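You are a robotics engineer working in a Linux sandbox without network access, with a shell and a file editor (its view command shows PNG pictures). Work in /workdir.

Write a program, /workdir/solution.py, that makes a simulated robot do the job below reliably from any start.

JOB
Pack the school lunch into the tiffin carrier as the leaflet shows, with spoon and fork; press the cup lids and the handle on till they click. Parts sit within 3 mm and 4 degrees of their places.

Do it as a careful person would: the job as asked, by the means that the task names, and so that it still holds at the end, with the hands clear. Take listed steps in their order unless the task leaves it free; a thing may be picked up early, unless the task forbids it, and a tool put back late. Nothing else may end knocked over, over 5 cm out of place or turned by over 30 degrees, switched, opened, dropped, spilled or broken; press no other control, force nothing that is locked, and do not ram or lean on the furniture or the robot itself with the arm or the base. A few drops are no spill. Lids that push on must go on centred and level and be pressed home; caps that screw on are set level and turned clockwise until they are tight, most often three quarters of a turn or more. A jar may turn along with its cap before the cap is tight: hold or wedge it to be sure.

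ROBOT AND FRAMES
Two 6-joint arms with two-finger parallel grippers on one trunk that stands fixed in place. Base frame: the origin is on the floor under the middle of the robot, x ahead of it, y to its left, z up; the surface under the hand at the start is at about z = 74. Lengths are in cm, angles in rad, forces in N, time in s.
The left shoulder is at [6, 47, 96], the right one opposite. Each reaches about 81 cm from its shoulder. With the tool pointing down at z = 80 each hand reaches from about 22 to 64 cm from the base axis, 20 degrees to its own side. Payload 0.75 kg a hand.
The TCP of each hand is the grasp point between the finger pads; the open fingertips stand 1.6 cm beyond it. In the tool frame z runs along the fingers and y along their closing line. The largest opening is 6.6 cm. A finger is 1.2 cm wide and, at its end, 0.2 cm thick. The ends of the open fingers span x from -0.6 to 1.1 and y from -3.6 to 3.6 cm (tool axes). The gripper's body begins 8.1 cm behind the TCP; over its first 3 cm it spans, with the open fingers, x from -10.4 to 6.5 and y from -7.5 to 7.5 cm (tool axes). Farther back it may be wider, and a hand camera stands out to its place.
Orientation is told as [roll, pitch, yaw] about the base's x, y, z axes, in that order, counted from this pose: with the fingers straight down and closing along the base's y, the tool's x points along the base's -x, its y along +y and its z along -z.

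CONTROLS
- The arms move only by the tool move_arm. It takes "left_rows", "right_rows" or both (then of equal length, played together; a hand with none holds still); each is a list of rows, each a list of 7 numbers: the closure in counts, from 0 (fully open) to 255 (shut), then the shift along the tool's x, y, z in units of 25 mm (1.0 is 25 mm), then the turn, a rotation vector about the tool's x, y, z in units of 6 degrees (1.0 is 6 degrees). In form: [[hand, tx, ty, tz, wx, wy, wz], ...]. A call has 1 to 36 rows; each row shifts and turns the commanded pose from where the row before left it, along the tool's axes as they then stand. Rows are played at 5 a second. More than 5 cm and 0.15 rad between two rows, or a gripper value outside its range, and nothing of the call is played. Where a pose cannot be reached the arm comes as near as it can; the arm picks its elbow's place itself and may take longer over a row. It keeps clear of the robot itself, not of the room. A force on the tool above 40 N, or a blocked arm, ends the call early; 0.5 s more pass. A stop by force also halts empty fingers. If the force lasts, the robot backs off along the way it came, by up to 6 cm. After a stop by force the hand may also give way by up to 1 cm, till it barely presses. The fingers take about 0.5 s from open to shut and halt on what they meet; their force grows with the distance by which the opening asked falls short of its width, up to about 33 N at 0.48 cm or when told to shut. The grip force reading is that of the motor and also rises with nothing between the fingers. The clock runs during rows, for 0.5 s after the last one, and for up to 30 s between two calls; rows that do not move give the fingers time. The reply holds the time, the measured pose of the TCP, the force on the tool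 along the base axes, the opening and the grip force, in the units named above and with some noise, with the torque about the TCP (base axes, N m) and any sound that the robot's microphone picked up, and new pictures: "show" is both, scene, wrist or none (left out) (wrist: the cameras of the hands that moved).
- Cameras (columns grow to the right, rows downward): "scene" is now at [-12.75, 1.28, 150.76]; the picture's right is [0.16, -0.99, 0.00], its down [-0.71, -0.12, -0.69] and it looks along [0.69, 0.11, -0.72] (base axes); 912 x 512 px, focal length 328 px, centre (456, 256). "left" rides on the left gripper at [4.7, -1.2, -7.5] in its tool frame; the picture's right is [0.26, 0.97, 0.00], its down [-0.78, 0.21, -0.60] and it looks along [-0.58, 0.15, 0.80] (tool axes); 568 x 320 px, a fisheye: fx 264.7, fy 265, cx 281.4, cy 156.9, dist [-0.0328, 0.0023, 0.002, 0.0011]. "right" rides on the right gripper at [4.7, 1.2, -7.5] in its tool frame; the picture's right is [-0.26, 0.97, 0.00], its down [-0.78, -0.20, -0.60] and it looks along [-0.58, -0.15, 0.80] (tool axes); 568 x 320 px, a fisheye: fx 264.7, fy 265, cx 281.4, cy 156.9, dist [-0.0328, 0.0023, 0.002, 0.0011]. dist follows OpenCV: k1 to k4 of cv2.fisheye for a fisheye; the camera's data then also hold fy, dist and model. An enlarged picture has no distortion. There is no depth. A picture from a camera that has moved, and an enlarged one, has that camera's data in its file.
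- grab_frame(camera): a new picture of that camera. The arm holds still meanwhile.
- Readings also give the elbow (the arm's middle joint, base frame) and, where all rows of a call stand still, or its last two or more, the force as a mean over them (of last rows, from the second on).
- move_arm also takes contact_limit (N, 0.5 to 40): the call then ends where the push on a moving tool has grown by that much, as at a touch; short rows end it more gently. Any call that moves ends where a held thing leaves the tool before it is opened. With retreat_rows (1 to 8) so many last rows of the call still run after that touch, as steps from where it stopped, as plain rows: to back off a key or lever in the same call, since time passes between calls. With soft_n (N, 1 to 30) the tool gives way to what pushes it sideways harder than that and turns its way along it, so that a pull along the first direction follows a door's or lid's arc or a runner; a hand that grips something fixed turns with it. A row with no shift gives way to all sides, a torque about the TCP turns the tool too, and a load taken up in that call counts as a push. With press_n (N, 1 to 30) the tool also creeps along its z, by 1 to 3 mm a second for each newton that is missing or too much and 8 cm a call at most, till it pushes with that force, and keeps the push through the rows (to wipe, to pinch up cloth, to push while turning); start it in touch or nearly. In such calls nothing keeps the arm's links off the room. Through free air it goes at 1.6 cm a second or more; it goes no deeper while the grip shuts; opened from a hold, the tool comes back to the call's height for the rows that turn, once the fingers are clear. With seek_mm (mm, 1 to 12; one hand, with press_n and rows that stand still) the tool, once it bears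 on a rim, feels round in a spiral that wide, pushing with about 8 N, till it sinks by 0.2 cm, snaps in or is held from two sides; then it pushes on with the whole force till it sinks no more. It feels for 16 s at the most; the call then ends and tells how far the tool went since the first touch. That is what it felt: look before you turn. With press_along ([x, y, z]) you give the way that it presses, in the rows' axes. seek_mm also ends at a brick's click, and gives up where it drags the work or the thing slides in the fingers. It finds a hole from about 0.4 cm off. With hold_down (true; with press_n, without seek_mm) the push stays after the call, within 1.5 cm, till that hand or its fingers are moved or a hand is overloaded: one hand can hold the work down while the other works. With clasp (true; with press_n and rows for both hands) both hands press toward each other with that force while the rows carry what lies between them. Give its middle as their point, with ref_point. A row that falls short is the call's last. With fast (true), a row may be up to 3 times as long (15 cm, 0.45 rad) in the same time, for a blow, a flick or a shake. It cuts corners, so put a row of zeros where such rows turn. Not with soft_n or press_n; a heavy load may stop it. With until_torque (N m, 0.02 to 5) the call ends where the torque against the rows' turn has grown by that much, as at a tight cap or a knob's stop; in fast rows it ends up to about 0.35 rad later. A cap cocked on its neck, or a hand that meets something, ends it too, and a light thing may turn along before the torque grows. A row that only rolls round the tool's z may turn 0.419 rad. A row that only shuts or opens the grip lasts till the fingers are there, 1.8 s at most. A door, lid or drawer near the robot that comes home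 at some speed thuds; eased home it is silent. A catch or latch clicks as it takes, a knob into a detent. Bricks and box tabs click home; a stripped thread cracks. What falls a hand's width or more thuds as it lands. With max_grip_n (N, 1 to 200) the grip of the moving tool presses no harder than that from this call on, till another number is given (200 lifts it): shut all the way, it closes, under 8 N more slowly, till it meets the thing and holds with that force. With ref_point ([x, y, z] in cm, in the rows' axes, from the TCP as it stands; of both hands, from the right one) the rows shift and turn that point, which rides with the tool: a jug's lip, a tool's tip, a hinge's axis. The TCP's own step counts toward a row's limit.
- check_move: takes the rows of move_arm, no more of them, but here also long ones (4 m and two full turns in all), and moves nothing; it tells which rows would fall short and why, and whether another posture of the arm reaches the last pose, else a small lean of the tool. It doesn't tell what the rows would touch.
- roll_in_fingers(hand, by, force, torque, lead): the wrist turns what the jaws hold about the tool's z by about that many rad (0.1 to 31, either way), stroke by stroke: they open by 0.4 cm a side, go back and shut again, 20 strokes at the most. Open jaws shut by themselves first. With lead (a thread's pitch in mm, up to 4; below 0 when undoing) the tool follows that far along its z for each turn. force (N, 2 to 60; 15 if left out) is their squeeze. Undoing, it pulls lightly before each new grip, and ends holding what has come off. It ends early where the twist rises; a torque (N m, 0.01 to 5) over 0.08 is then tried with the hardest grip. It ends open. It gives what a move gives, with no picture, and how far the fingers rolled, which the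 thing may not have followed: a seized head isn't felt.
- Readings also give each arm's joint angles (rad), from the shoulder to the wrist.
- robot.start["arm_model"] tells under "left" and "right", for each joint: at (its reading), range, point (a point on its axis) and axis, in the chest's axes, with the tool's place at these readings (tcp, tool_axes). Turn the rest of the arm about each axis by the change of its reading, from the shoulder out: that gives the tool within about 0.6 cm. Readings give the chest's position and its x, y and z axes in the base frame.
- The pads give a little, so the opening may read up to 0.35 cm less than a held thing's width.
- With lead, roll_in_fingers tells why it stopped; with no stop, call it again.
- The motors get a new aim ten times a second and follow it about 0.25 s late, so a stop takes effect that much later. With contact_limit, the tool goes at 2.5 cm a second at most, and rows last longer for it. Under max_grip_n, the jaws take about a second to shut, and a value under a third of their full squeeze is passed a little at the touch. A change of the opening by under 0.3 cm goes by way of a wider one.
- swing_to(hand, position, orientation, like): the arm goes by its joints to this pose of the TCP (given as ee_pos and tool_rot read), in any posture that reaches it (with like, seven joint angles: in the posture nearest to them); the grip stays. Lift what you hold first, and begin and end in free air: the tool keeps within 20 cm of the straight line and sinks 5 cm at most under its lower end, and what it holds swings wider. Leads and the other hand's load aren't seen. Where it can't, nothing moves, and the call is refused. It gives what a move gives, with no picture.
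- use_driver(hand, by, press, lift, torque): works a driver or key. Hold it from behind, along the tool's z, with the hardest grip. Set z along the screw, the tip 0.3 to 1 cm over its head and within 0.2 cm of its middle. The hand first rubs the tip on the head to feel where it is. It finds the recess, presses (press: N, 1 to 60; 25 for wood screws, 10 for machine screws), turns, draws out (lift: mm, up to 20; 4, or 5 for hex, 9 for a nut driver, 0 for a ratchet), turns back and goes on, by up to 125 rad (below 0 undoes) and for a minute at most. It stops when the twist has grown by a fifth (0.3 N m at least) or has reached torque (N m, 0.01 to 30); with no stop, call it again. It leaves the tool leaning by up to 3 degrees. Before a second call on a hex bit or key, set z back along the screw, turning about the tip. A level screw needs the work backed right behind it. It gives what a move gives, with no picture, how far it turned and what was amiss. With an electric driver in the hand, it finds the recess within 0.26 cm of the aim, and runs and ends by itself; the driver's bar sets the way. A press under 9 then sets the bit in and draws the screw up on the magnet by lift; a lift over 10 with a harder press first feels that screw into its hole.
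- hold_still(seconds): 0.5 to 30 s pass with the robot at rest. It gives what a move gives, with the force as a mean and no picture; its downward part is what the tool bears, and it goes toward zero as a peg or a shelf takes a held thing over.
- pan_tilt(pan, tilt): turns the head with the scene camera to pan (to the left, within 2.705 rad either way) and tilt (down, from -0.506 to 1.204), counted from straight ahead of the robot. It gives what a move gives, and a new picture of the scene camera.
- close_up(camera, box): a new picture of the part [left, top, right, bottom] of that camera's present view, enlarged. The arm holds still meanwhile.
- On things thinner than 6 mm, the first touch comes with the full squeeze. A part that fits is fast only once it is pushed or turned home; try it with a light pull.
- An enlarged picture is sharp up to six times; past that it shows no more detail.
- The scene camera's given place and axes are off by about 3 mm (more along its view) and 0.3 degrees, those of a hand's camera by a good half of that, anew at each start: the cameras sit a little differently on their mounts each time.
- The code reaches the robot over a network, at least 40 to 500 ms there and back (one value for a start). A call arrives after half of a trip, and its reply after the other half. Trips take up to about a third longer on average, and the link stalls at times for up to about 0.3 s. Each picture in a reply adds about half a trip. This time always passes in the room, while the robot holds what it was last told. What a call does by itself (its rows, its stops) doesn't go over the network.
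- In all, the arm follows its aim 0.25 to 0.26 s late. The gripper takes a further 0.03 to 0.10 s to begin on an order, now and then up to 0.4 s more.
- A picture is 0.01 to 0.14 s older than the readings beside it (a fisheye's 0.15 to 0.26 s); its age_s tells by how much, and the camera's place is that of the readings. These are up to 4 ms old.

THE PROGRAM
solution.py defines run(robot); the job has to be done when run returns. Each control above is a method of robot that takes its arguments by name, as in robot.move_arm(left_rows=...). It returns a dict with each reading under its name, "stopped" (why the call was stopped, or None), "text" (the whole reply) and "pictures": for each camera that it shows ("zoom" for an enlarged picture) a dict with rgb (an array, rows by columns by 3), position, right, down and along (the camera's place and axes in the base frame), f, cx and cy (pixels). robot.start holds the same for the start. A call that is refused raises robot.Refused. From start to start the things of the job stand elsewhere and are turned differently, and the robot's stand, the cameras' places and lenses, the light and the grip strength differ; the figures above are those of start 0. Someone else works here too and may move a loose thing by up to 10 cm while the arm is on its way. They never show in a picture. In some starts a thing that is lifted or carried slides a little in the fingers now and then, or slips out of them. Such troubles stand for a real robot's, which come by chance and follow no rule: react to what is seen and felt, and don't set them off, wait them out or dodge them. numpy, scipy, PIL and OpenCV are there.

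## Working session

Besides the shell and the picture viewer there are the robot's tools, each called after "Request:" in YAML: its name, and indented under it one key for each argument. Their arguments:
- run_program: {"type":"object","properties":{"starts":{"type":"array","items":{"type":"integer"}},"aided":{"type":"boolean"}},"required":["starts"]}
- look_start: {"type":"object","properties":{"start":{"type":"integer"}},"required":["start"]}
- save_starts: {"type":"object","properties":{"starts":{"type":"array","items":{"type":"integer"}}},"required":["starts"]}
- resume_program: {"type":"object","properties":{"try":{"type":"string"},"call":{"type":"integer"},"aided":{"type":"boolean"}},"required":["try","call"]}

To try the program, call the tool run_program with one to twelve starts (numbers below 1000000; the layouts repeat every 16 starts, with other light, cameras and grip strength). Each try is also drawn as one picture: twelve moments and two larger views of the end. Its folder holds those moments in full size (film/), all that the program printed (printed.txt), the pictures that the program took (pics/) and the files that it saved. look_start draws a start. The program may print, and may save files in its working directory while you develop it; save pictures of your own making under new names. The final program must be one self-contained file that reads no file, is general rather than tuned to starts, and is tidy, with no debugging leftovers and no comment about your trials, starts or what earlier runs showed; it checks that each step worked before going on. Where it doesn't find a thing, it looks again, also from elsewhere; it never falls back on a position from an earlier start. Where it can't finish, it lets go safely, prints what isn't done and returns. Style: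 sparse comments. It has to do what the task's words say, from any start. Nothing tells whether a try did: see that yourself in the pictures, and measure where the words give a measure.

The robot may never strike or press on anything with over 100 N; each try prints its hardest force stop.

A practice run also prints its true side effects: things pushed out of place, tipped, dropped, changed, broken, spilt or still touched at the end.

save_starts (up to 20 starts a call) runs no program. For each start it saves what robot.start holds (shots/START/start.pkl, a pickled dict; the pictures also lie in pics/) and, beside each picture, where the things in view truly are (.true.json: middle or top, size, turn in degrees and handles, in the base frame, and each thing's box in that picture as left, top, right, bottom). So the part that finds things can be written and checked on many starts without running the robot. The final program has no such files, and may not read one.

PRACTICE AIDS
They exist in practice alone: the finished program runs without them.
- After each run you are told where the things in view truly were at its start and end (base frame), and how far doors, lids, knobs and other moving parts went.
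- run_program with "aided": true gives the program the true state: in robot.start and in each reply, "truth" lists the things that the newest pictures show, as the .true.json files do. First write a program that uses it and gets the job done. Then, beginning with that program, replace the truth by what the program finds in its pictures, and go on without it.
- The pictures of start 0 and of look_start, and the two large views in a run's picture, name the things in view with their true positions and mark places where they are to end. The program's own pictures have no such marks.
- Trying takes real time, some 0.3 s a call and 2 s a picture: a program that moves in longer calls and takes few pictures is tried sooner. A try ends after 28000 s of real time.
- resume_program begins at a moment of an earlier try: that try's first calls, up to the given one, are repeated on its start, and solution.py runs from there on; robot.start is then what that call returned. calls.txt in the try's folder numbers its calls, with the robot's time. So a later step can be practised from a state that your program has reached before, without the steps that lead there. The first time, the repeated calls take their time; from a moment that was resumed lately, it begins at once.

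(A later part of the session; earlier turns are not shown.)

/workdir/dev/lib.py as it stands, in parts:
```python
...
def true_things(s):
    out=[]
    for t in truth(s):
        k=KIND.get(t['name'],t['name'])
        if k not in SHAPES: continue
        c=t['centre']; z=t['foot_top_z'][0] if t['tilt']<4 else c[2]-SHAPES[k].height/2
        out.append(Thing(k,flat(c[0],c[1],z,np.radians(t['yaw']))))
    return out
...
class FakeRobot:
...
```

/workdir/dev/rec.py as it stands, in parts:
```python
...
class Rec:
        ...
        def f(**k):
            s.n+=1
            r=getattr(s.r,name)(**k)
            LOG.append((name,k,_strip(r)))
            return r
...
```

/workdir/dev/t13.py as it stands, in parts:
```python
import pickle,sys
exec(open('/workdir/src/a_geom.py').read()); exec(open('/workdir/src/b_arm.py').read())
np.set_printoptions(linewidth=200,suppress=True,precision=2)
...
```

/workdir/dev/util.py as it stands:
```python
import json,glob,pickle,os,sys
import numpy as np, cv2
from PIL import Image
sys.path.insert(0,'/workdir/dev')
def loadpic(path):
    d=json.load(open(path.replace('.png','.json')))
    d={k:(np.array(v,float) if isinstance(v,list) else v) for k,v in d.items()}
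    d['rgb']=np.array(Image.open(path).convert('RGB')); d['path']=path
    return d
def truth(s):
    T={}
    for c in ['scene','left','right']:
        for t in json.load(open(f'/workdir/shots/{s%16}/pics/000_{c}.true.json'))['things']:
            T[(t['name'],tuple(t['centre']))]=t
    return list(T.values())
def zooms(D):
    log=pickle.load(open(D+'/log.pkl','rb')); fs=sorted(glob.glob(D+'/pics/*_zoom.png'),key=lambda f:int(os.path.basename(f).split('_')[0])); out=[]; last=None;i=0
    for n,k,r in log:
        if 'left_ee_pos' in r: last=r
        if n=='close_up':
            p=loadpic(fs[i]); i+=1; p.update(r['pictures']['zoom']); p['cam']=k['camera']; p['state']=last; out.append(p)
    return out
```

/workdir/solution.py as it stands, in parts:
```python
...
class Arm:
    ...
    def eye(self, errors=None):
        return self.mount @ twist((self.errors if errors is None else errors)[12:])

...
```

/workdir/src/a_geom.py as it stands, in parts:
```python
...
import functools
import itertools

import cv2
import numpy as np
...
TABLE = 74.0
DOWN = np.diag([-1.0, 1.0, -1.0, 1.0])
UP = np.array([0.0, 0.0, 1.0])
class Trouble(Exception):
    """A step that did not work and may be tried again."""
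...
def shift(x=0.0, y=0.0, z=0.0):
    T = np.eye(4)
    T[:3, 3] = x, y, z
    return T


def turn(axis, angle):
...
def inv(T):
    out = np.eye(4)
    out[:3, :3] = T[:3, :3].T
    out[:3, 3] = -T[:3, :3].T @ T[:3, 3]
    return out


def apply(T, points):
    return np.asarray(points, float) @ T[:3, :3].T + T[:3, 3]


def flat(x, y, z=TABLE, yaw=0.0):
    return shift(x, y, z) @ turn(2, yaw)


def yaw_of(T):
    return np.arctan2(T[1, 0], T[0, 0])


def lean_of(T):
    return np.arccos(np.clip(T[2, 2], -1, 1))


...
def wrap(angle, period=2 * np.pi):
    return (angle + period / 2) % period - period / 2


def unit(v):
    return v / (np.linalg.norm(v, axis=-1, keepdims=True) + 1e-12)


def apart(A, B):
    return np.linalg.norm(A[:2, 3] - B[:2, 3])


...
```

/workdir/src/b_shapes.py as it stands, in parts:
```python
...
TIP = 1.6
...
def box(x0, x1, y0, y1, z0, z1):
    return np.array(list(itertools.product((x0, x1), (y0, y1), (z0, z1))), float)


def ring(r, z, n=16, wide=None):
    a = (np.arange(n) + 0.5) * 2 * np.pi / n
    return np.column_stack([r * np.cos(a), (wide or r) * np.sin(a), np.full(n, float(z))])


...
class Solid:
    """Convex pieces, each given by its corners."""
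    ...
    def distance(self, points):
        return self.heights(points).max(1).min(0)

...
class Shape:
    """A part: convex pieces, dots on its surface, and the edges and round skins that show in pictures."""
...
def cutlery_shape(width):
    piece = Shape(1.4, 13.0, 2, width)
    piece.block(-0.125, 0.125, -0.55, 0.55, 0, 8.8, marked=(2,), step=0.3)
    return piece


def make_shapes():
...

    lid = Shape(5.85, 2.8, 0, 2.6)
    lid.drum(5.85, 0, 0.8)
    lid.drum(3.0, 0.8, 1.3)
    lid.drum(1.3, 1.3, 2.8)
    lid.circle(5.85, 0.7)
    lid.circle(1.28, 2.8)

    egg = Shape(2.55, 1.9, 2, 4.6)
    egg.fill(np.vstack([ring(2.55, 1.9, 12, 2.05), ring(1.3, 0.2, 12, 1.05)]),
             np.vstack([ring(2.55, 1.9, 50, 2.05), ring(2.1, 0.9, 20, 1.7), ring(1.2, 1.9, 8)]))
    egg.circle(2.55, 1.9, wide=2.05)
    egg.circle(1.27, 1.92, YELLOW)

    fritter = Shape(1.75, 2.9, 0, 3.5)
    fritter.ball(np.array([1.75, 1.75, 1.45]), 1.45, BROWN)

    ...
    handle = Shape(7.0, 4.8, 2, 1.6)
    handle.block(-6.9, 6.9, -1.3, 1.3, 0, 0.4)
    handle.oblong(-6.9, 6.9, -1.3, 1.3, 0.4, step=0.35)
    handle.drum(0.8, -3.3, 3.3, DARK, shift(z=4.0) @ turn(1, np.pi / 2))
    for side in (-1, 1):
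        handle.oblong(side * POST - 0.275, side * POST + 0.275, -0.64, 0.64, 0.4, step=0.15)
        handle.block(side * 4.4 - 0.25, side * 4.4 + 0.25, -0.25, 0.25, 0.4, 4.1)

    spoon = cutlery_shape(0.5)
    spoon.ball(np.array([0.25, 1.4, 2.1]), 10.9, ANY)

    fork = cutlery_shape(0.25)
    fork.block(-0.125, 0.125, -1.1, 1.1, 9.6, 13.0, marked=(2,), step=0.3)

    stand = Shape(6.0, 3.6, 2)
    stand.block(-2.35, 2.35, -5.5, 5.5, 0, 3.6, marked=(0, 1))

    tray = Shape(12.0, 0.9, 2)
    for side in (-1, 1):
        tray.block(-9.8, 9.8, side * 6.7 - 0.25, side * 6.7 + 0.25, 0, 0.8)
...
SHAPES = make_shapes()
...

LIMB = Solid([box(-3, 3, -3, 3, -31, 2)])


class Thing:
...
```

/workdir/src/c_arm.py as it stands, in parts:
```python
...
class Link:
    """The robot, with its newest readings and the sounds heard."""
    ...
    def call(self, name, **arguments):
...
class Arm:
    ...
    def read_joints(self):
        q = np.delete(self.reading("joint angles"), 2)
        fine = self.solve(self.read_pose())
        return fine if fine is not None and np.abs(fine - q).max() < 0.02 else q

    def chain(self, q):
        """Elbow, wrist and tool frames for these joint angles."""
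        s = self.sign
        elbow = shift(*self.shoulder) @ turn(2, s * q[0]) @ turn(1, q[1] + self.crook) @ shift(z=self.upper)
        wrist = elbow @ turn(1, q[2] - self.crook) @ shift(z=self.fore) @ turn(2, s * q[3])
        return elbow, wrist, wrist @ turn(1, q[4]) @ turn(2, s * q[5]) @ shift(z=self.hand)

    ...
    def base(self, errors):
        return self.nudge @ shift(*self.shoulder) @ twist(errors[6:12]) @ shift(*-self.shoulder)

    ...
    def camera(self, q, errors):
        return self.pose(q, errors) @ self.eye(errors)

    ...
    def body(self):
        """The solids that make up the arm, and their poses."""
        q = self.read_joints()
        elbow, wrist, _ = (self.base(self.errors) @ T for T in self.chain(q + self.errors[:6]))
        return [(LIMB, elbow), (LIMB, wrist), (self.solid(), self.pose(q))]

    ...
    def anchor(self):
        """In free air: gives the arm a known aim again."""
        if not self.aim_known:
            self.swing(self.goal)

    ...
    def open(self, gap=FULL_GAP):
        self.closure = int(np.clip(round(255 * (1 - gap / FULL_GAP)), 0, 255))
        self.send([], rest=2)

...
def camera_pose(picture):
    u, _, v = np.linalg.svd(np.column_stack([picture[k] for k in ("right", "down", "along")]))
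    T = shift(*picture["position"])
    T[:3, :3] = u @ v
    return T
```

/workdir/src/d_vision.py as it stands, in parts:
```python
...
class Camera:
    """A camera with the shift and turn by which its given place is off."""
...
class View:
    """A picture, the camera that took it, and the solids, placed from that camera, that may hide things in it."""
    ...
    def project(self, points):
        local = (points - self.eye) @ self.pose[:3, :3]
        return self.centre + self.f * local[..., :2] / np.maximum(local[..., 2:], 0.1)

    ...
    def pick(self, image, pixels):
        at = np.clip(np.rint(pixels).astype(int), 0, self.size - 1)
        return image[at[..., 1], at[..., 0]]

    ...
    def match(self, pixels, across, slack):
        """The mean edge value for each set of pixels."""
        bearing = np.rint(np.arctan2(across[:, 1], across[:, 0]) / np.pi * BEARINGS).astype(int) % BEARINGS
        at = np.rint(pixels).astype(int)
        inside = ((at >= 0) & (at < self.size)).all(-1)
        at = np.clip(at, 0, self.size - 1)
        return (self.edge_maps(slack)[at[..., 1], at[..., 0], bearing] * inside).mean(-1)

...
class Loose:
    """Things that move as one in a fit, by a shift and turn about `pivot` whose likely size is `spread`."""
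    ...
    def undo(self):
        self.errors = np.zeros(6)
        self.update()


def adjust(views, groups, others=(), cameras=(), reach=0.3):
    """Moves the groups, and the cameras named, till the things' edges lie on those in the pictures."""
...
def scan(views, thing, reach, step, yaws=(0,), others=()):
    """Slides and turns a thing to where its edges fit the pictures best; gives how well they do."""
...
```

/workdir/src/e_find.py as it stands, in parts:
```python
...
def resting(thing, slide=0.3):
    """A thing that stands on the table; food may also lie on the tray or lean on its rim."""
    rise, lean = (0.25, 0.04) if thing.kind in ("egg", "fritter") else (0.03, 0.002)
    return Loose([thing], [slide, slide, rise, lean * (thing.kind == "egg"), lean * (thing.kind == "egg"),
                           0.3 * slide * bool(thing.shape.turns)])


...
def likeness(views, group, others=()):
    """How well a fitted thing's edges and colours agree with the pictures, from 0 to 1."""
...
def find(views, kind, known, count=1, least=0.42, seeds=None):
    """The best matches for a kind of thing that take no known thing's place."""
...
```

```bash
cd /workdir; cat > src/f_world.py <<'E'


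# ---------------------------------------------------------------- the table

MIDDLE = np.array([47.0, 21.0, TABLE + 3])
SLOT = 3.2


class World:
    """What is known of the table, and the ways to look at it."""

    def __init__(self, link, arms):
        self.link, self.arms = link, arms
        self.head = Camera([0.35, 0.35, 0.6, 0.006, 0.006, 0.006])
        self.things, self.clutter = [], np.zeros((0, 3))
        self.whole = None

    def all(self, *kinds):
        return [thing for thing in self.things if thing.kind in kinds]

    def one(self, kind):
        return self.all(kind)[0]

    def loads(self):
        for arm in self.arms:
            if arm.load:
                arm.load.pose = arm.pose() @ arm.grip
        return [arm.load for arm in self.arms if arm.load]

    def scene_view(self, picture):
        view = View(picture, self.head, camera_pose(picture))
        view.blockers = [(solid, inv(view.pose) @ pose) for arm in self.arms for solid, pose in arm.body()]
        return view

    def turn_head(self, pan=0.3, tilt=0.8):
        self.whole = self.scene_view(self.link.call("pan_tilt", pan=pan, tilt=tilt)["pictures"]["scene"])

    def scene(self, focus=MIDDLE, zoom=2.2):
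        half = self.whole.size / 2 / zoom
        middle = np.clip(self.whole.project(focus), half, self.whole.size - half)
        corners = [int(v) for v in np.r_[middle - half, middle + half]]
        return self.scene_view(self.link.call("close_up", camera="scene", box=corners)["pictures"]["zoom"])

    def hand(self, arm, calibrated=True):
        picture = self.link.call("close_up", camera=arm.side, box=[70, 20, 500, 30])["pictures"]["zoom"]
        q, fingers = arm.read_joints(), [(arm.solid(pieces=3), inv(arm.eye()))]
        if calibrated:
            return View(picture, Camera([0.1] * 3 + [0.003] * 3, arm.gain), arm.camera(q, arm.errors), fingers)
        return View(picture, arm, q, fingers)

    def fit(self, arm, views, groups, reach=0.3):
        """Fits things to a hand's picture (the first) and others, and learns from it where that hand is."""
        before = views[0].pose
        adjust(views, groups, self.things, [views[0].owner], reach)
        arm.nudge = views[0].pose @ inv(before) @ arm.nudge
        if arm.load:
            arm.grip = inv(arm.pose()) @ arm.load.pose

    def carrier(self, slide=0.2):
        frame = self.one("frame")
        return Loose([frame, *(thing for thing in self.things if thing.packed)], [slide, slide, 0, 0, 0, 0.15 * slide])

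    def standing(self, thing, slide=0.3):
        """The thing, with all that it carries, as it may move in a fit."""
        if thing.kind == "frame":
            return self.carrier(slide)
        if thing.kind in ("spoon", "fork"):
            return Loose([thing], [0.15, 0.15, 0.05, 0.03, 0.03, 0.08])
        return resting(thing, slide)

    def survey(self, views):
        """Finds the things that are not known yet; gives the kinds that are still missing."""
        for kind, count in COUNTS.items():
            if len(self.all(kind)) < count:
                self.things += find(views, kind, self.things, count - len(self.all(kind)), 0.38)
        return [kind for kind, count in COUNTS.items() if len(self.all(kind)) < count and kind != "tray"]

    def sort_cutlery(self, views):
        stand, choices = self.one("stand"), []
        for side in (-1, 1):
            pair = [Thing(kind, stand.pose @ shift(0, way * side * SLOT, 0.6)) for kind, way in (("spoon", -1), ("fork", 1))]
            groups = [self.standing(piece) for piece in pair]
            adjust(views, groups, self.things, reach=0.5)
            choices.append((sum(group.support for group in groups), side, pair))
        self.things += max(choices)[2]

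    def refresh(self, arm, views):
        """Fits all things that stand about anew, and looks for those that are gone; gives the latter."""
        loads = self.loads()
        groups = [self.standing(thing) for thing in self.things if not thing.packed and thing not in loads]
        self.fit(arm, views, groups)
        gone = []
        for group in groups:
            thing = group.things[0]
            if group.count < 25 or likeness(views, group, self.things) < 0.33:
                group.undo()
                if group.count >= 25 and thing.kind not in ("spoon", "fork"):
                    gone.append(thing)
        return [thing for thing in gone if self.find_again(thing, views, gone)]

    def find_again(self, thing, views, gone=()):
        riders = [other for other in self.things if other.packed and thing.kind == "frame"
                  or other.kind in ("spoon", "fork") and thing.kind == "stand" and not other.packed
                  and apart(other.pose, thing.pose) < 5]
        others = [other for other in self.things if other is not thing and other not in gone and other not in riders]
        home = thing.pose
        if thing.kind == "frame" and riders:
            scan(views, thing, 12, 0.4, np.arange(-0.8, 0.81, 0.05), riders)
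            found = thing.pose
        else:
            matches = find(views, thing.kind, others, 3, 0.45)
            matches = [match for match in matches if apart(match.pose, home) < 15 or match.score > 0.7]
            if not matches:
                return False
            found = matches[0].pose
            if thing.shape.turns:
                found = flat(*found[:3, 3], yaw_of(home) + wrap(yaw_of(found) - yaw_of(home), 2 * np.pi / thing.shape.turns))
        thing.pose = found
        for rider in riders:
            rider.pose = found @ inv(home) @ rider.pose
        return apart(found, home) > 0.5
E
cat > src/g_plan.py <<'E'


# ---------------------------------------------------------------- planning

NO = -np.inf
CRUISE = 6.5
AROUND = tuple(range(0, 360, 10))
LEVERS = np.array([55, 55, 42, 14, 21, 12])


class Grip(NamedTuple):
    """How a kind of thing is pinched: where, from which sides, with what play of the fingers and what force."""
    outs: tuple
    z: float
    depth: float
    angles: tuple
    leans: tuple
    wide: float
    loose: float
    force: float
    back: float = 3.2


def both(*angles):
    return tuple(sign * angle for angle in angles for sign in (1, -1) if angle or sign > 0)


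RIM = Grip((5.78, -5.78), 4.6, 1.0, AROUND, both(0, 15, 30, 45), 2.0, 0.9, 200)
CUP = Grip((0,), 2.4, 0.7, AROUND, both(0, 10, 20, 30, 40), 6.0, 4.9, 12)
GRIPS = {"noodle tin": RIM, "plain tin": RIM, "divided tin": RIM, "stew cup": CUP, "sauce cup": CUP,
         "egg": Grip((0,), 1.55, 0.65, (0, 90, 180, 270), both(0, 10, 20, 30, 40), 6.6, 0.5, 7),
         "cup lid": Grip((0,), 0.95, 0.4, AROUND, both(0, 10, 20, 30, 40), 6.6, 0.5, 12),
         "fritter": Grip((0,), 1.45, 0.35, AROUND, both(0, 10, 20, 30, 40), 5.2, 0.5, 7),
         "lid": Grip((0,), 2.2, 0.45, AROUND, both(0, 15, 30, 40, 50), 4.6, 1.0, 200),
         "handle": Grip((0,), 4.0, 0.8, (0, 180), both(0, 15, 30, 40), 3.4, 1.0, 200),
         "spoon": Grip((0,), 10.9, 0.7, (0, 180), both(0, 15, 30, 45, 55, 65), 4.6, 1.0, 200, 4.0),
         "fork": Grip((0,), 10.9, 0.7, (0, 180), both(0, 15, 30, 45, 55, 65), 4.0, 1.0, 200, 4.0)}
E
python3 - <<'E'
s=open('/workdir/src/g_plan.py').read()
s=s.replace("RIM = Grip((5.78, -5.78), 4.6, 1.0, AROUND, both(0, 15, 30, 45), 2.0, 0.9, 200)","RIM = Grip((5.78, -5.78), 4.6, 1.0, AROUND, both(0, 15, 30, 45), 2.0, 0.8, 200)")
s=s.replace("6.0, 4.9, 12)","6.0, 0.5, 12)")
s+='''

class Hold:
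    """One way to pinch a thing: the tool's pose in the thing's frame, and the gap of the fingers on it."""

    def __init__(self, kind, out, lean, angle):
        self.grip = grip = GRIPS[kind]
        self.tool = (turn(2, np.radians(angle)) @ shift(0, out, grip.z) @ turn(1, np.radians(lean)) @ DOWN
                     @ shift(-0.3, 0, grip.depth - TIP))
        self.width = 0.15 if out else 2 * SHAPES[kind].solid.reach(self.tool[:3, 1], grip.z)
        self.wide = min(grip.wide, self.width + 1.9)

    def approach(self, pose):
        """The tool's poses on the way to a thing: aloft, just before it, and on it."""
        near = pose @ self.tool @ shift(z=-self.grip.back)
        return [shift(z=max(0, TABLE + CRUISE + TIP - near[2, 3])) @ near, near, pose @ self.tool]


class Space:
    """What an arm has to keep clear of."""

    def __init__(self, world, arm, ignore=()):
        self.arm = arm
        world.loads()
        dots = [thing.dots() for thing in world.things if thing is not arm.load and thing not in ignore]
        for other in world.arms:
            if other is not arm:
                dots += [apply(pose, LIMB_DOTS if solid is LIMB else solid.corners) for solid, pose in other.body()]
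        self.dots = np.vstack([world.clutter, *dots]).astype(np.float32)
        self.tall = self.dots[self.dots[:, 2] > TABLE + 8]

    def room(self, q, gap):
        """How far the arm keeps from everything, less an allowance that grows behind the fingertips."""
        arm, solid = self.arm, self.arm.solid(gap)
        _, wrist, T = (arm.base(arm.errors) @ frame for frame in arm.chain(q + arm.errors[:6]))
        corners = apply(T, solid.corners)
        rooms = [3.0, (corners[:, 2] - TABLE - 0.05 * (TIP - solid.corners[:, 2])).min(),
                 np.maximum(corners[:, 0] - 19, corners[:, 2] - 100).min()]
        local = apply(inv(T), self.dots)
        local = local[(np.abs(local - [-2.4, 0, -10]) < [12, 11, 14.6]).all(1)]
        if len(local):
            rooms.append((solid.distance(local) - 0.05 * np.maximum(TIP - local[:, 2], 0)).min())
        if len(self.tall) and wrist[2, 3] < 114:
            rooms.append(LIMB.distance(apply(inv(wrist), self.tall)).min() - 1)
        return min(rooms)

    def load_room(self, T):
        shape = self.arm.load.shape
        pose = T @ self.arm.grip
        local = apply(inv(pose), self.dots)
        local = local[(np.abs(local - UP * shape.height / 2) < [shape.radius + 3, shape.radius + 3, shape.height / 2 + 3]).all(1)]
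        return shape.hull.distance(local).min() if len(local) else 3.0

    def ease(self, stops):
        """A mark for a string of tool poses and gaps: 0 at best, NO if one is out of reach or touches."""
        joints = [self.arm.joints(T) for T, _ in stops]
        if any(q is None for q in joints) or np.abs(np.diff(joints, axis=0)).max() > 1.0:
            return NO
        room = 1.0
        for q, (_, gap) in zip(joints, stops):
            room = min(room, self.room(q, gap))
            if room < 0.03:
                return NO
        strain = max(0.6 * max(0, 0.6 + self.arm.crook - q[2]) + max(0, 0.55 - q[4]) + 0.05 * abs(q[3]) + 0.02 * abs(q[5])
                     for q in joints)
        return 0.136 - 0.15 / (room + 0.1) - strain

    def upright(self, q):
        """Joint angles with the same wrist, at which the load leans as it does now."""
        arm = self.arm
        if not arm.load:
            return q
        wrist = arm.pose(q) @ shift(z=-arm.hand)
        up = (wrist @ arm.grip)[:3, 2]
        axis = np.cross(up, UP)
        excess = max(0, np.arccos(np.clip(up[2], -1, 1)) - 0.12)
        wrist[:3, :3] = cv2.Rodrigues(unit(axis) * excess)[0] @ wrist[:3, :3]
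        return arm.joints(wrist @ shift(z=arm.hand), 0.2)

    def route(self, goal, gap):
        """A free path of joint angles to the goal, and the room at each of its points."""
        arm, random = self.arm, np.random.default_rng(0)

        def measure(q):
            T = arm.pose(q)
            room, low = self.room(q, gap), apply(T, (0, 0, TIP))[2]
            if arm.load:
                room, low = min(room, self.load_room(T)), apply(T @ arm.grip, arm.load.shape.corners)[:, 2].min()
            return T[:3, 3], room, low

        ends = [measure(arm.goal), measure(goal)]

        def walk(a, b):
            """As much of the direct way as is free."""
            way = []
            for share in np.linspace(0, 1, int(np.abs((b - a) * LEVERS).max() / 1.3) + 2)[1:]:
                q = b if share == 1 else self.upright(a + (b - a) * share)
                if q is None or np.abs(q - (way[-1][0] if way else a)).max() > 0.3:
                    return way, False
                place, room, low = measure(q)
                near = [end for end in ends if np.linalg.norm(place - end[0]) < 12]
                if (room < min([1.4] + [end[1] - 0.25 * abs(end[1]) for end in near])
                        or low < min([TABLE + CRUISE] + [end[2] for end in near]) - 0.6):
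                    return way, False
                way.append((q, room))
            return way, True

        trees = [[[arm.goal]], [[goal]]]
        corners = [arm.goal, goal] if walk(arm.goal, goal)[1] else None
        for tries in range(400):
            if corners:
                break
            scatter = min(1, 0.3 + tries / 60) * np.array([0.25, 0.35, 0.35, 0.5, 0.35, 0.6])
            aim = self.upright(arm.goal + (goal - arm.goal) * random.random() + scatter * (random.normal(size=6) - [0, 0.6, 0, 0, 0, 0]))
            branches = []
            for tree in trees if tries % 2 else trees[::-1]:
                if aim is None or arm.joints(arm.pose(aim)) is None:
                    break
                branch = min(tree, key=lambda branch: np.linalg.norm((branch[-1] - aim) * LEVERS))
                way, whole = walk(branch[-1], aim)
                if not way:
                    break
                aim = way[-1][0] if whole else way[len(way) * 2 // 3][0]
                tree.append(branch + [aim])
                branches.append(tree[-1])
            else:
                if whole:
                    out, back = branches if tries % 2 else branches[::-1]
                    corners = out + back[-2::-1]
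        if not corners:
            raise Trouble("no free way was found")
        path, at = [], 0
        while at < len(corners) - 1:
            for to in range(len(corners) - 1, at, -1):
                way, whole = walk(corners[at], corners[to])
                if whole:
                    break
            path += way + [(corners[to], 1.0)] * (not whole)
            at = to
        return [q for q, _ in path], np.array([room for _, room in path])


class Place:
    """Where a thing is to stand, and how it gets there: from `rise` above, after sliding in from `side`."""

    def __init__(self, anchor, offset, rise, side=0.0, drops=(0,)):
        self.anchor, self.offset, self.rise, self.side, self.drops = anchor, offset, rise, side, drops

    @property
    def pose(self):
        return self.anchor() @ self.offset

    def way(self, yaw, side, drop):
        """The thing's poses on the way in."""
        over = self.pose @ shift(z=self.rise)
        poses = [over @ shift(y=side)] * bool(side) + [over, self.pose @ shift(z=drop)]
        return [pose @ turn(2, np.radians(yaw)) for pose in poses]

    def best(self, space, hold, yaws):
        """The best mark, and the yaw, side and drop that give it."""
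        best = NO, None
        for drop in self.drops:
            for yaw, side in itertools.product(yaws, {self.side, -self.side}):
                if -0.6 * drop > best[0]:
                    tools = [pose @ hold.tool for pose in self.way(yaw, side, drop)]
                    loose = hold.width + hold.grip.loose
                    stops = [(tools[-1], loose), (tools[-1] @ shift(z=-hold.grip.back), loose),
                             ((tools[-1] + tools[-2]) / 2, hold.width), *((T, hold.width) for T in tools[-2::-1])]
                    best = max(best, (space.ease(stops) - 0.6 * drop, (yaw, side, drop)), key=lambda item: item[0])
        return best


def same_yaws(kind):
    turns = SHAPES[kind].turns
    return tuple(range(0, 360, 360 // turns)) if turns else AROUND


def choose_hold(world, arm, thing, place, pose=None, styles=None):
    """The best mark, and the hold that gives it, for taking a thing from `pose` to a place."""
    grip, space = GRIPS[thing.kind], Space(world, arm, [thing])
    pose = thing.pose if pose is None else pose
    best = NO, None
    for lean, out in itertools.product(grip.leans, grip.outs):
        cost, puts = 0.4 * abs(np.radians(lean)), {}
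        if -cost <= best[0]:
            break
        holds = [(angle, Hold(thing.kind, out, lean, angle)) for angle in grip.angles]
        picks = [(space.ease([(T, hold.wide) for T in hold.approach(pose)[::-1]] + [(shift(z=CRUISE) @ pose @ hold.tool, hold.width)]),
                  angle, hold) for angle, hold in holds]
        for mark, angle, hold in sorted(picks, key=lambda pick: -pick[0]):
            if mark - cost <= best[0]:
                break
            key = angle % (360 // thing.shape.turns) if thing.shape.turns else 0
            if key not in puts:
                puts[key] = place.best(space, hold, same_yaws(thing.kind))[0] if place else 0
            best = max(best, (mark + puts[key] - cost, hold), key=lambda item: item[0])
    return best
'''
open('/workdir/src/g_plan.py','w').write(s)
s=open('/workdir/src/a_geom.py').read()
s=s.replace("import itertools\n","import itertools\nfrom typing import NamedTuple\n")
open('/workdir/src/a_geom.py','w').write(s)
s=open('/workdir/src/b_shapes.py').read()
s=s.replace("LIMB = Solid([box(-3, 3, -3, 3, -31, 2)])","LIMB = Solid([box(-3, 3, -3, 3, -31, 2)])\nLIMB_DOTS = np.vstack([ring(4, z, 8) for z in range(-30, 3, 3)])")
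open('/workdir/src/b_shapes.py','w').write(s)
s=open('/workdir/src/g_plan.py').read()
s=s.replace("""        self.width = 0.15 if out else 2 * SHAPES[kind].solid.reach(self.tool[:3, 1], grip.z)
""","""        self.width = 4.1 if kind == "egg" and angle % 180 == 0 else SHAPES[kind].width
""")
open('/workdir/src/g_plan.py','w').write(s)
s=open('/workdir/src/b_shapes.py').read()
s=s.replace("Shape(2.55, 1.9, 2, 4.6)","Shape(2.55, 1.9, 2, 5.1)").replace("cutlery_shape(0.5)","cutlery_shape(2.8)").replace("cutlery_shape(0.25)","cutlery_shape(2.2)")
open('/workdir/src/b_shapes.py','w').write(s)
E
cat > dev/t21.py <<'E'
# planner dry run on true layouts
from lib import *
def world_for(s):
    link=Link(FakeRobot(pickle.load(open(f'/workdir/shots/{s}/start.pkl','rb')))); L=Arm(link,'left'); R=Arm(link,'right'); W=World(link,[L,R])
    for a,p in ((L,(25,58,112)),(R,(30,-35,105))):
        q=a.joints(flat(*p)@DOWN); a.goal=q; a.read_joints=(lambda q=q:q)
    W.things=true_things(s); f=W.one('frame'); y=wrap(yaw_of(f.pose)+np.pi/4,np.pi)-np.pi/4; f.pose=flat(*f.pose[:3,3],y)
    W.things+= [Thing('cup lid',flat(33.7,9.7)),Thing('cup lid',flat(31.6,-3.5))] if s==2 else []
    yy,zz=np.meshgrid(np.arange(0,46,1.5),np.arange(0,28,1.5)); D=np.c_[73.4-yy.ravel()*.14+zz.ravel()*.5,yy.ravel(),74+zz.ravel()]
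    xx,zz=np.meshgrid(np.arange(26,80,1.5),np.arange(0,33,1.5)); W.clutter=np.vstack([D,np.c_[xx.ravel(),xx.ravel()*0+66,74+zz.ravel()]])
    return W,L,R
if __name__=='__main__':
  for s in map(int,sys.argv[1:]):
    W,L,R=world_for(s); f=W.one('frame'); A=lambda:f.pose; o=[]; t0=time.time()
    seq=[('noodle tin',0,0,.3,1.3,5),('egg',0,2.5,3.4,3.3,0),('egg',0,-2.5,3.4,3.3,0),('plain tin',0,0,5.35,1.3,5),('sauce cup',2.73,0,5.5,6.3,0),('stew cup',-2.73,0,5.5,6.3,0),('cup lid',2.73,0,7.9,4,0),('cup lid',-2.73,0,7.9,4,0),('divided tin',0,0,10.4,1.3,5)]+[('fritter',a*2.18,b*2.18,10.55,6.3,0) for a in(1,-1) for b in (1,-1)]+[('lid',0,0,15.45,1.3,5),('handle',0,0,18.2,2.3,0),('spoon',-7.6,0,8.5,5.8,0),('fork',7.6,0,8.5,5.8,0)]
    for k,u,v,z,rise,side in seq:
        c=[t for t in W.all(k) if not t.packed]
        if not c: c=[Thing(k,flat(36,12))]; W.things+=c
        t=c[0]; P=Place(A,shift(u,v,z),rise,side,(0,.4,.8,1.2,1.6) if k in('fritter','spoon','fork') else (0,))
        m,h=choose_hold(W,L,t,P); tag=''
        if h is None:
            m,h=choose_hold(W,L,t,P,flat(38,18,t.pose[2,3],yaw_of(t.pose))); tag='R'
        if h is None: o.append(k[:3]+' NONE')
        else:
            b=P.best(Space(W,L,[t]),h,same_yaws(k)); o.append('%s%s %.1f/%.1f l%.0f'%(k[:3],tag,m,b[0],np.degrees(np.pi-lean_of(h.tool)))+(' d%.1f'%b[1][2] if b[1][2] else '')+(' w%.0f'%h.width if k=='egg' else ''))
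        t.pose=P.pose; t.packed=True
    print(s,'%.0fs'%(time.time()-t0),' | '.join(o),flush=True)
E
cd dev; export OMP_NUM_THREADS=1 OPENBLAS_NUM_THREADS=1; python3 t21.py 2 0 11 > /tmp/a.txt 2>&1 & python3 t21.py 5 8 9 > /tmp/b.txt 2>&1; wait; cat /tmp/a.txt /tmp/b.txt
```

```text
2 34s noo -0.2/-0.2 l0 | egg -1.1/-1.0 l10 w5 | egg -1.0/-0.9 l10 w5 | pla -0.0/-0.0 l0 | sau NONE | ste NONE | cup -0.9/-0.5 l20 | cup -0.9/-0.7 l10 | div -0.2/-0.0 l15 | fri -1.5/-1.3 l20 d1.6 | fri -1.5/-1.3 l20 d1.6 | fri -1.5/-1.3 l20 d1.6 | friR -1.7/-1.5 l20 d1.6 | lidR -0.0/-0.0 l0 | han -0.5/-0.1 l40 | spo -0.4/-0.1 l30 | forR -0.4/-0.3 l15
0 29s noo -0.0/-0.0 l0 | egg -1.1/-1.0 l10 w5 | egg -1.2/-0.9 l10 w5 | pla -0.0/-0.0 l0 | sau NONE | ste NONE | cup -0.9/-0.7 l10 | cup -0.9/-0.7 l10 | div -0.3/-0.0 l15 | fri -1.6/-1.3 l20 d1.6 | fri -1.5/-1.3 l20 d1.6 | fri -1.5/-1.3 l20 d1.6 | fri -1.6/-1.5 l20 d1.6 | lidR -0.0/-0.0 l0 | han -0.1/-0.1 l0 | spo -0.4/-0.1 l30 | forR -0.4/-0.3 l15
11 30s noo -0.1/-0.0 l0 | egg NONE | eggR -1.0/-0.9 l10 w5 | pla -0.0/-0.0 l0 | sau NONE | ste NONE | cup -0.9/-0.7 l10 | cup -0.9/-0.7 l10 | div -0.5/-0.2 l30 | fri -1.5/-1.3 l20 d1.6 | fri -2.1/-1.9 l20 d1.6 | fri -1.5/-1.3 l20 d1.6 | fri NONE | lidR -0.2/-0.0 l15 | han -0.3/-0.1 l30 | spo -0.4/-0.1 l30 | forR -0.7/-0.4 l30
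5 47s noo -0.0/-0.0 l0 | egg -1.1/-0.9 l10 w5 | egg -1.0/-0.9 l10 w5 | pla -0.0/-0.0 l0 | sau NONE | ste NONE | cup -0.9/-0.7 l10 | cup -0.9/-0.7 l10 | div -0.0/-0.0 l0 | fri -1.5/-1.3 l20 d1.6 | fri -1.5/-1.3 l20 d1.6 | fri NONE | fri NONE | lid -0.4/-0.1 l40 | han -0.2/-0.0 l15 | spo -0.2/-0.1 l15 | for -0.6/-0.3 l30
8 31s noo -0.0/-0.0 l0 | egg -1.1/-0.9 l10 w5 | egg -1.0/-0.9 l10 w5 | pla -0.0/-0.0 l0 | sau NONE | ste NONE | cup -0.9/-0.7 l10 | cup -0.9/-0.7 l10 | div -0.3/-0.1 l30 | fri -1.5/-1.3 l20 d1.6 | fri -1.8/-1.5 l20 d1.2 | fri -1.5/-1.3 l20 d1.6 | fri -1.5/-1.3 l20 d1.6 | lidR -0.3/-0.0 l15 | han -0.1/-0.0 l0 | spo -0.4/-0.1 l30 | for -0.6/-0.3 l30
9 31s noo -0.0/-0.0 l0 | egg NONE | egg -1.0/-0.9 l10 w5 | pla -0.0/-0.0 l0 | sau NONE | ste NONE | cup -0.9/-0.7 l10 | cup -0.9/-0.7 l10 | div -0.3/-0.0 l30 | fri -1.5/-1.3 l20 d1.6 | fri -1.5/-1.3 l20 d1.6 | fri -1.5/-1.3 l20 d1.6 | fri NONE | lidR -0.1/-0.1 l0 | han -0.2/-0.1 l15 | spo -0.3/-0.1 l15 | for -0.7/-0.3 l30
```

```bash
cd /workdir/dev; cat > t22.py <<'E'
from t21 import *
def table(s,k,u,v,z,prev,variants,leans):
    W,L,R=world_for(s); f=W.one('frame'); W.things=[f]
    for kk,a,b,c in prev: t=Thing(kk,f.pose@shift(a,b,c)); t.packed=True; W.things.append(t)
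    S=Space(W,L); g0=GRIPS[k]
    for (gz,dep,loose,drop) in variants:
        GRIPS[k]=g0._replace(z=gz,depth=dep); o=[]
        for lean in leans:
            best=(-9,0); 
            for a in (AROUND if k!='egg' else (0,90,180,270)):
                h=Hold(k,0,lean,a); T=f.pose@shift(u,v,z+drop)@h.tool; Q=[L.joints(P) for P in (T,T@shift(z=-3.2),shift(z=6.3-drop if k!='egg' else 3.3)@T)]
                if any(q is None for q in Q): continue
                best=max(best,(min(S.room(q,h.width+g) for q,g in zip(Q,(loose,loose,0))),a))
            o.append('%d:%.2f@%d'%(lean,*best))
        print(s,k,u,v,(gz,dep,loose,drop),' '.join(o))
    GRIPS[k]=g0
base=[('noodle tin',0,0,.3)]
for s in (2,5):
  table(s,'sauce cup',2.73,0,5.5,base+[('plain tin',0,0,5.35)],[(2.4,.7,.5,0),(2.7,.5,.3,0),(2.7,.5,.3,.4)],(-40,-30,-20,-10,0,10,20,30,40))
  table(s,'stew cup',-2.73,0,5.5,base+[('plain tin',0,0,5.35),('sauce cup',2.73,0,5.5)],[(2.4,.7,.5,0),(2.7,.5,.3,0)],(-40,-30,-20,-10,0,10,20,30,40))
  for u,v in ((2.18,2.18),(-2.18,-2.18)): table(s,'fritter',u,v,10.55,base+[('plain tin',0,0,5.35),('divided tin',0,0,10.4)],[(1.45,.2,.3,0),(1.45,.2,.3,.8)],(-40,-30,-20,-10,0,10,20,30,40))
table(9,'egg',0,2.5,3.4,base,[(1.55,.65,.5,0),(1.6,.5,.3,0)],(-40,-30,-20,-10,0,10,20,30,40))
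E
python3 t22.py
```

```text
2 sauce cup 2.73 0 (2.4, 0.7, 0.5, 0) -40:-0.71@80 -30:-0.83@70 -20:-0.20@10 -10:-0.72@0 0:-0.78@200 10:-0.76@210 20:-0.62@210 30:-0.71@260 40:-0.92@260
2 sauce cup 2.73 0 (2.7, 0.5, 0.3, 0) -40:-0.79@80 -30:-0.81@80 -20:0.06@10 -10:-0.20@0 0:-0.59@200 10:-0.43@210 20:-0.54@210 30:-0.81@260 40:-0.76@260
2 sauce cup 2.73 0 (2.7, 0.5, 0.3, 0.4) -40:-0.79@80 -30:-0.81@80 -20:0.19@10 -10:0.08@0 0:-0.45@200 10:-0.35@210 20:-0.52@210 30:-0.80@260 40:-0.71@270
2 stew cup -2.73 0 (2.4, 0.7, 0.5, 0) -40:-0.71@100 -30:-0.83@110 -20:-0.20@190 -10:-0.72@180 0:-0.87@20 10:-0.70@30 20:-0.63@330 30:-0.71@280 40:-0.83@290
2 stew cup -2.73 0 (2.7, 0.5, 0.3, 0) -40:-0.80@100 -30:-0.81@100 -20:0.09@190 -10:-0.20@180 0:-0.54@20 10:-0.49@30 20:-0.54@30 30:-0.80@280 40:-0.78@280
2 fritter 2.18 2.18 (1.45, 0.2, 0.3, 0) -40:-0.81@130 -30:-0.35@30 -20:-0.35@30 -10:-0.58@30 0:-0.88@140 10:-0.42@210 20:-0.35@210 30:-0.84@310 40:-1.11@300
2 fritter 2.18 2.18 (1.45, 0.2, 0.3, 0.8) -40:-0.72@140 -30:-0.22@50 -20:-0.13@40 -10:-0.37@30 0:-0.73@200 10:-0.21@210 20:-0.13@220 30:-0.53@250 40:-0.95@310
2 fritter -2.18 -2.18 (1.45, 0.2, 0.3, 0) -40:-0.84@310 -30:-0.78@120 -20:-0.35@210 -10:-0.67@210 0:-0.82@30 10:-0.45@40 20:-0.35@30 30:-0.76@310 40:-1.14@220
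2 fritter -2.18 -2.18 (1.45, 0.2, 0.3, 0.8) -40:-0.70@130 -30:-0.78@120 -20:-0.13@220 -10:-0.37@210 0:-0.64@20 10:-0.19@30 20:-0.13@40 30:-0.74@160 40:-0.94@130
5 sauce cup 2.73 0 (2.4, 0.7, 0.5, 0) -40:-0.71@280 -30:-0.83@290 -20:-0.20@10 -10:-0.72@0 0:-0.78@200 10:-0.76@210 20:-0.62@210 30:-0.71@100 40:-0.82@250
5 sauce cup 2.73 0 (2.7, 0.5, 0.3, 0) -40:-0.79@280 -30:-0.81@280 -20:0.06@10 -10:-0.20@0 0:-0.59@200 10:-0.43@210 20:-0.54@210 30:-0.81@100 40:-0.76@100
5 sauce cup 2.73 0 (2.7, 0.5, 0.3, 0.4) -40:-0.79@280 -30:-0.81@280 -20:0.19@10 -10:0.08@0 0:-0.45@200 10:-0.35@210 20:-0.52@210 30:-0.80@100 40:-0.71@90
5 stew cup -2.73 0 (2.4, 0.7, 0.5, 0) -40:-0.71@260 -30:-0.83@250 -20:-0.36@200 -10:-0.72@180 0:-0.87@20 10:-0.70@30 20:-0.63@30 30:-0.71@280 40:-0.83@70
5 stew cup -2.73 0 (2.7, 0.5, 0.3, 0) -40:-0.80@260 -30:-0.81@100 -20:-0.36@210 -10:-0.20@180 0:-0.54@20 10:-0.49@30 20:-0.54@30 30:-0.80@280 40:-0.78@80
5 fritter 2.18 2.18 (1.45, 0.2, 0.3, 0) -40:-1.16@70 -30:-0.35@30 -20:-0.35@30 -10:-0.58@30 0:-0.88@320 10:-0.42@210 20:-0.35@210 30:-0.74@130 40:-1.28@80
5 fritter 2.18 2.18 (1.45, 0.2, 0.3, 0.8) -40:-0.74@310 -30:-0.22@50 -20:-0.13@40 -10:-0.37@30 0:-0.73@200 10:-0.21@210 20:-0.13@220 30:-0.53@250 40:-0.95@140
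5 fritter -2.18 -2.18 (1.45, 0.2, 0.3, 0) -40:-0.84@310 -30:-0.86@310 -20:-0.43@230 -10:-0.67@210 0:-0.82@30 10:-0.45@40 20:-0.43@50 30:-0.84@130 40:-1.11@120
5 fritter -2.18 -2.18 (1.45, 0.2, 0.3, 0.8) -40:-0.73@320 -30:-0.52@250 -20:-0.45@230 -10:-0.37@210 0:-0.64@20 10:-0.19@30 20:-0.16@50 30:-0.57@70 40:-0.94@130
9 egg 0 2.5 (1.55, 0.65, 0.5, 0) -40:-0.37@90 -30:-1.48@90 -20:-1.61@0 -10:-1.43@0 0:-0.86@90 10:-1.42@0 20:-1.61@180 30:-1.11@270 40:-0.11@270
9 egg 0 2.5 (1.6, 0.5, 0.3, 0) -40:-0.38@90 -30:-1.45@90 -20:-1.60@0 -10:-1.42@0 0:-0.85@90 10:-1.42@180 20:-1.62@180 30:-1.03@270 40:-0.01@270
```

View /workdir/runs/005_start2/pics/014_zoom.png

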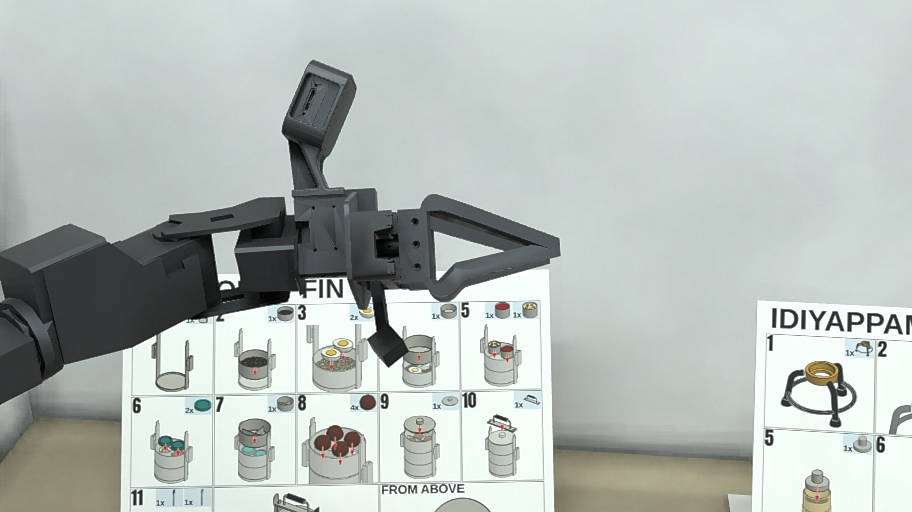

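```bash
cd /workdir; python3 - <<'E'
import cv2,numpy as np
ims=[cv2.imread(f'runs/005_start2/pics/{n}_zoom.png') for n in ('018','021','025','029')]
ims=[np.clip((i/255.)**0.6*255,0,255).astype(np.uint8)[30:480,120:800] for i in ims]
cv2.imwrite('pics/a.png',np.vstack([np.hstack(ims[:2]),np.hstack(ims[2:])]))
E
```

```text
(no output)
```

View /workdir/pics/a.png

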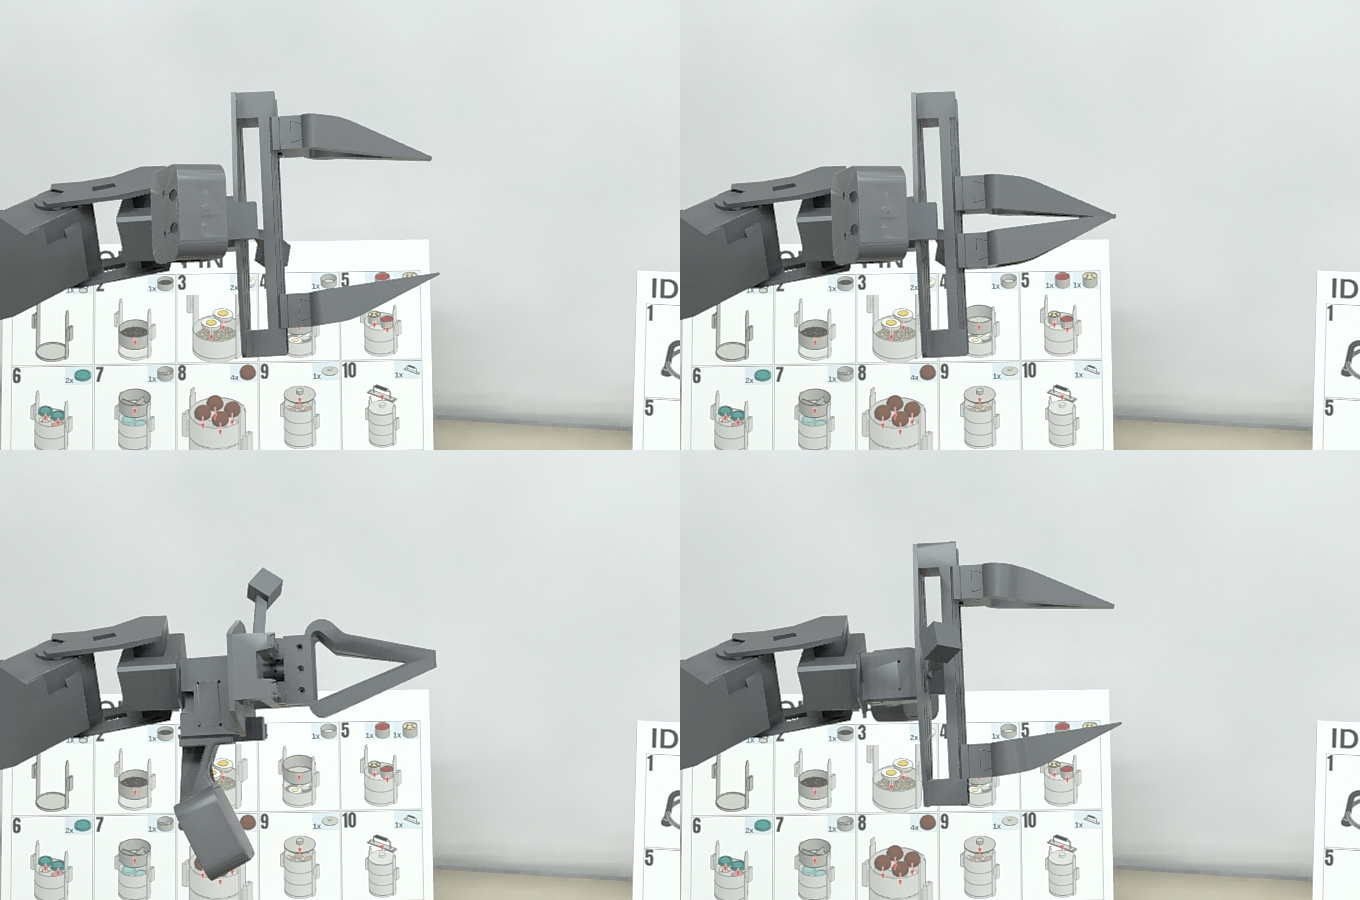

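```bash
cd /workdir; python3 - <<'E'
s=open('src/g_plan.py').read()
s=s.replace("0.05 * (TIP - solid.corners[:, 2])","0.02 * (TIP - solid.corners[:, 2])").replace("0.05 * np.maximum(TIP - local[:, 2], 0)","0.02 * np.maximum(TIP - local[:, 2], 0)")
s=s.replace("CUP = Grip((0,), 2.4, 0.7, AROUND, both(0, 10, 20, 30, 40), 6.0, 0.5, 12)","CUP = Grip((0,), 2.65, 0.55, AROUND, both(0, 8, 13, 17, 21, 25, 40), 6.0, 0.35, 12)")
s=s.replace("1.55, 0.65, (0, 90, 180, 270), both(0, 10, 20, 30, 40), 6.6, 0.5, 7)","1.6, 0.55, (0, 90, 180, 270), both(0, 7, 14, 25, 35, 42, 50), 6.6, 0.4, 7)")
s=s.replace("0.95, 0.4, AROUND, both(0, 10, 20, 30, 40), 6.6, 0.5, 12)","0.95, 0.4, AROUND, both(0, 8, 14, 20, 30, 40), 6.6, 0.4, 12)")
s=s.replace("1.45, 0.35, AROUND, both(0, 10, 20, 30, 40), 5.2, 0.5, 7)","1.45, 0.25, AROUND, both(0, 8, 15, 22, 30, 40), 5.2, 0.35, 7)")
open('src/g_plan.py','w').write(s)
E
cd dev; sed -i 's/(0,.4,.8,1.2,1.6) if k in(.fritter.,.spoon.,.fork.) else (0,)/(0,.6,1.0,1.4,1.8,2.3) if k in("fritter","spoon","fork") else (0,.3)/' t21.py; export OMP_NUM_THREADS=1 OPENBLAS_NUM_THREADS=1; python3 t21.py 2 11 10 > /tmp/a.txt 2>&1 & python3 t21.py 5 8 9 > /tmp/b.txt 2>&1; wait; cat /tmp/a.txt /tmp/b.txt
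```

```text
2 58s noo -0.2/-0.2 l0 | egg -0.4/-0.3 l7 w5 | egg -0.4/-0.3 l7 w5 | pla -0.0/-0.0 l0 | sau -0.6/-0.5 l21 | ste -0.8/-0.6 l21 d0.3 | cup -0.6/-0.4 l8 | cup -0.8/-0.6 l8 d0.3 | div -0.2/-0.0 l15 | fri -1.4/-1.3 l15 d1.4 | fri -1.3/-1.2 l15 d1.4 | fri -1.4/-1.2 l15 d1.4 | friR -1.4/-1.2 l15 d1.4 | lidR -0.0/-0.0 l0 | han -0.4/-0.1 l40 | spo -0.4/-0.1 l30 | forR -0.4/-0.3 l15
11 40s noo -0.0/-0.0 l0 | egg NONE | eggR -0.4/-0.3 l7 w5 | pla -0.0/-0.0 l0 | sauR -0.7/-0.5 l21 | ste -0.9/-0.9 l8 d0.3 | cup -0.6/-0.5 l8 | cup -0.8/-0.6 l8 d0.3 | div -0.4/-0.1 l30 | fri -1.4/-1.3 l15 d1.4 | fri -1.5/-1.4 l15 d1.4 | fri -1.5/-1.3 l15 d1.4 | fri -1.7/-1.7 l8 d1.8 | lidR -0.2/-0.0 l15 | han -0.3/-0.1 l30 | spo -0.4/-0.1 l30 | forR -0.6/-0.4 l30
10 35s noo -0.0/-0.0 l0 | eggR -0.4/-0.4 l7 w5 | egg -0.5/-0.3 l7 w5 | pla -0.0/-0.0 l0 | sauR -0.7/-0.5 l21 | ste -0.8/-0.6 l21 d0.3 | cup -0.6/-0.4 l8 | cup -0.8/-0.6 l8 d0.3 | div -0.2/-0.0 l15 | fri -1.4/-1.3 l15 d1.4 | fri -1.4/-1.2 l15 d1.4 | fri -1.4/-1.2 l15 d1.4 | fri -1.4/-1.2 l15 d1.4 | lidR -0.0/-0.0 l0 | han -0.1/-0.1 l0 | spo -0.2/-0.1 l15 | for -0.5/-0.3 l30
5 53s noo -0.0/-0.0 l0 | egg -0.4/-0.3 l7 w5 | egg -0.4/-0.3 l7 w5 | pla -0.0/-0.0 l0 | sau -0.6/-0.5 l21 | ste -0.9/-0.8 l8 d0.3 | cup -0.6/-0.4 l8 | cup -0.8/-0.6 l8 d0.3 | div -0.0/-0.0 l0 | fri -1.4/-1.3 l15 d1.4 | fri -1.4/-1.3 l15 d1.4 | fri -1.6/-1.6 l8 d1.8 | fri -1.5/-1.4 l15 d1.4 | lid -0.4/-0.1 l40 | han -0.2/-0.0 l15 | spo -0.2/-0.1 l15 | for -0.5/-0.3 l30
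8 47s noo -0.0/-0.0 l0 | egg -0.5/-0.3 l7 w5 | egg -0.4/-0.3 l7 w5 | pla -0.0/-0.0 l0 | sauR -0.8/-0.5 l21 | ste -0.7/-0.6 l21 d0.3 | cup -0.6/-0.4 l8 | cup -0.8/-0.6 l8 d0.3 | div -0.3/-0.1 l30 | fri -1.4/-1.2 l15 d1.4 | fri -1.4/-1.2 l22 d1.4 | fri -1.3/-1.2 l15 d1.4 | fri -1.4/-1.2 l15 d1.4 | lidR -0.1/-0.0 l0 | han -0.1/-0.0 l0 | spo -0.4/-0.1 l30 | for -0.6/-0.3 l30
9 32s noo -0.0/-0.0 l0 | egg NONE | egg -0.4/-0.3 l7 w5 | pla -0.0/-0.0 l0 | sauR -0.7/-0.5 l21 | ste -0.9/-0.8 l8 d0.3 | cup -0.6/-0.4 l8 | cup -0.8/-0.6 l8 d0.3 | div -0.3/-0.0 l30 | fri -1.4/-1.3 l15 d1.4 | fri -1.4/-1.2 l15 d1.4 | fri -1.4/-1.2 l15 d1.4 | fri -1.7/-1.5 l15 d1.8 | lidR -0.1/-0.1 l0 | han -0.2/-0.1 l15 | spo -0.3/-0.1 l15 | for -0.7/-0.3 l30
```

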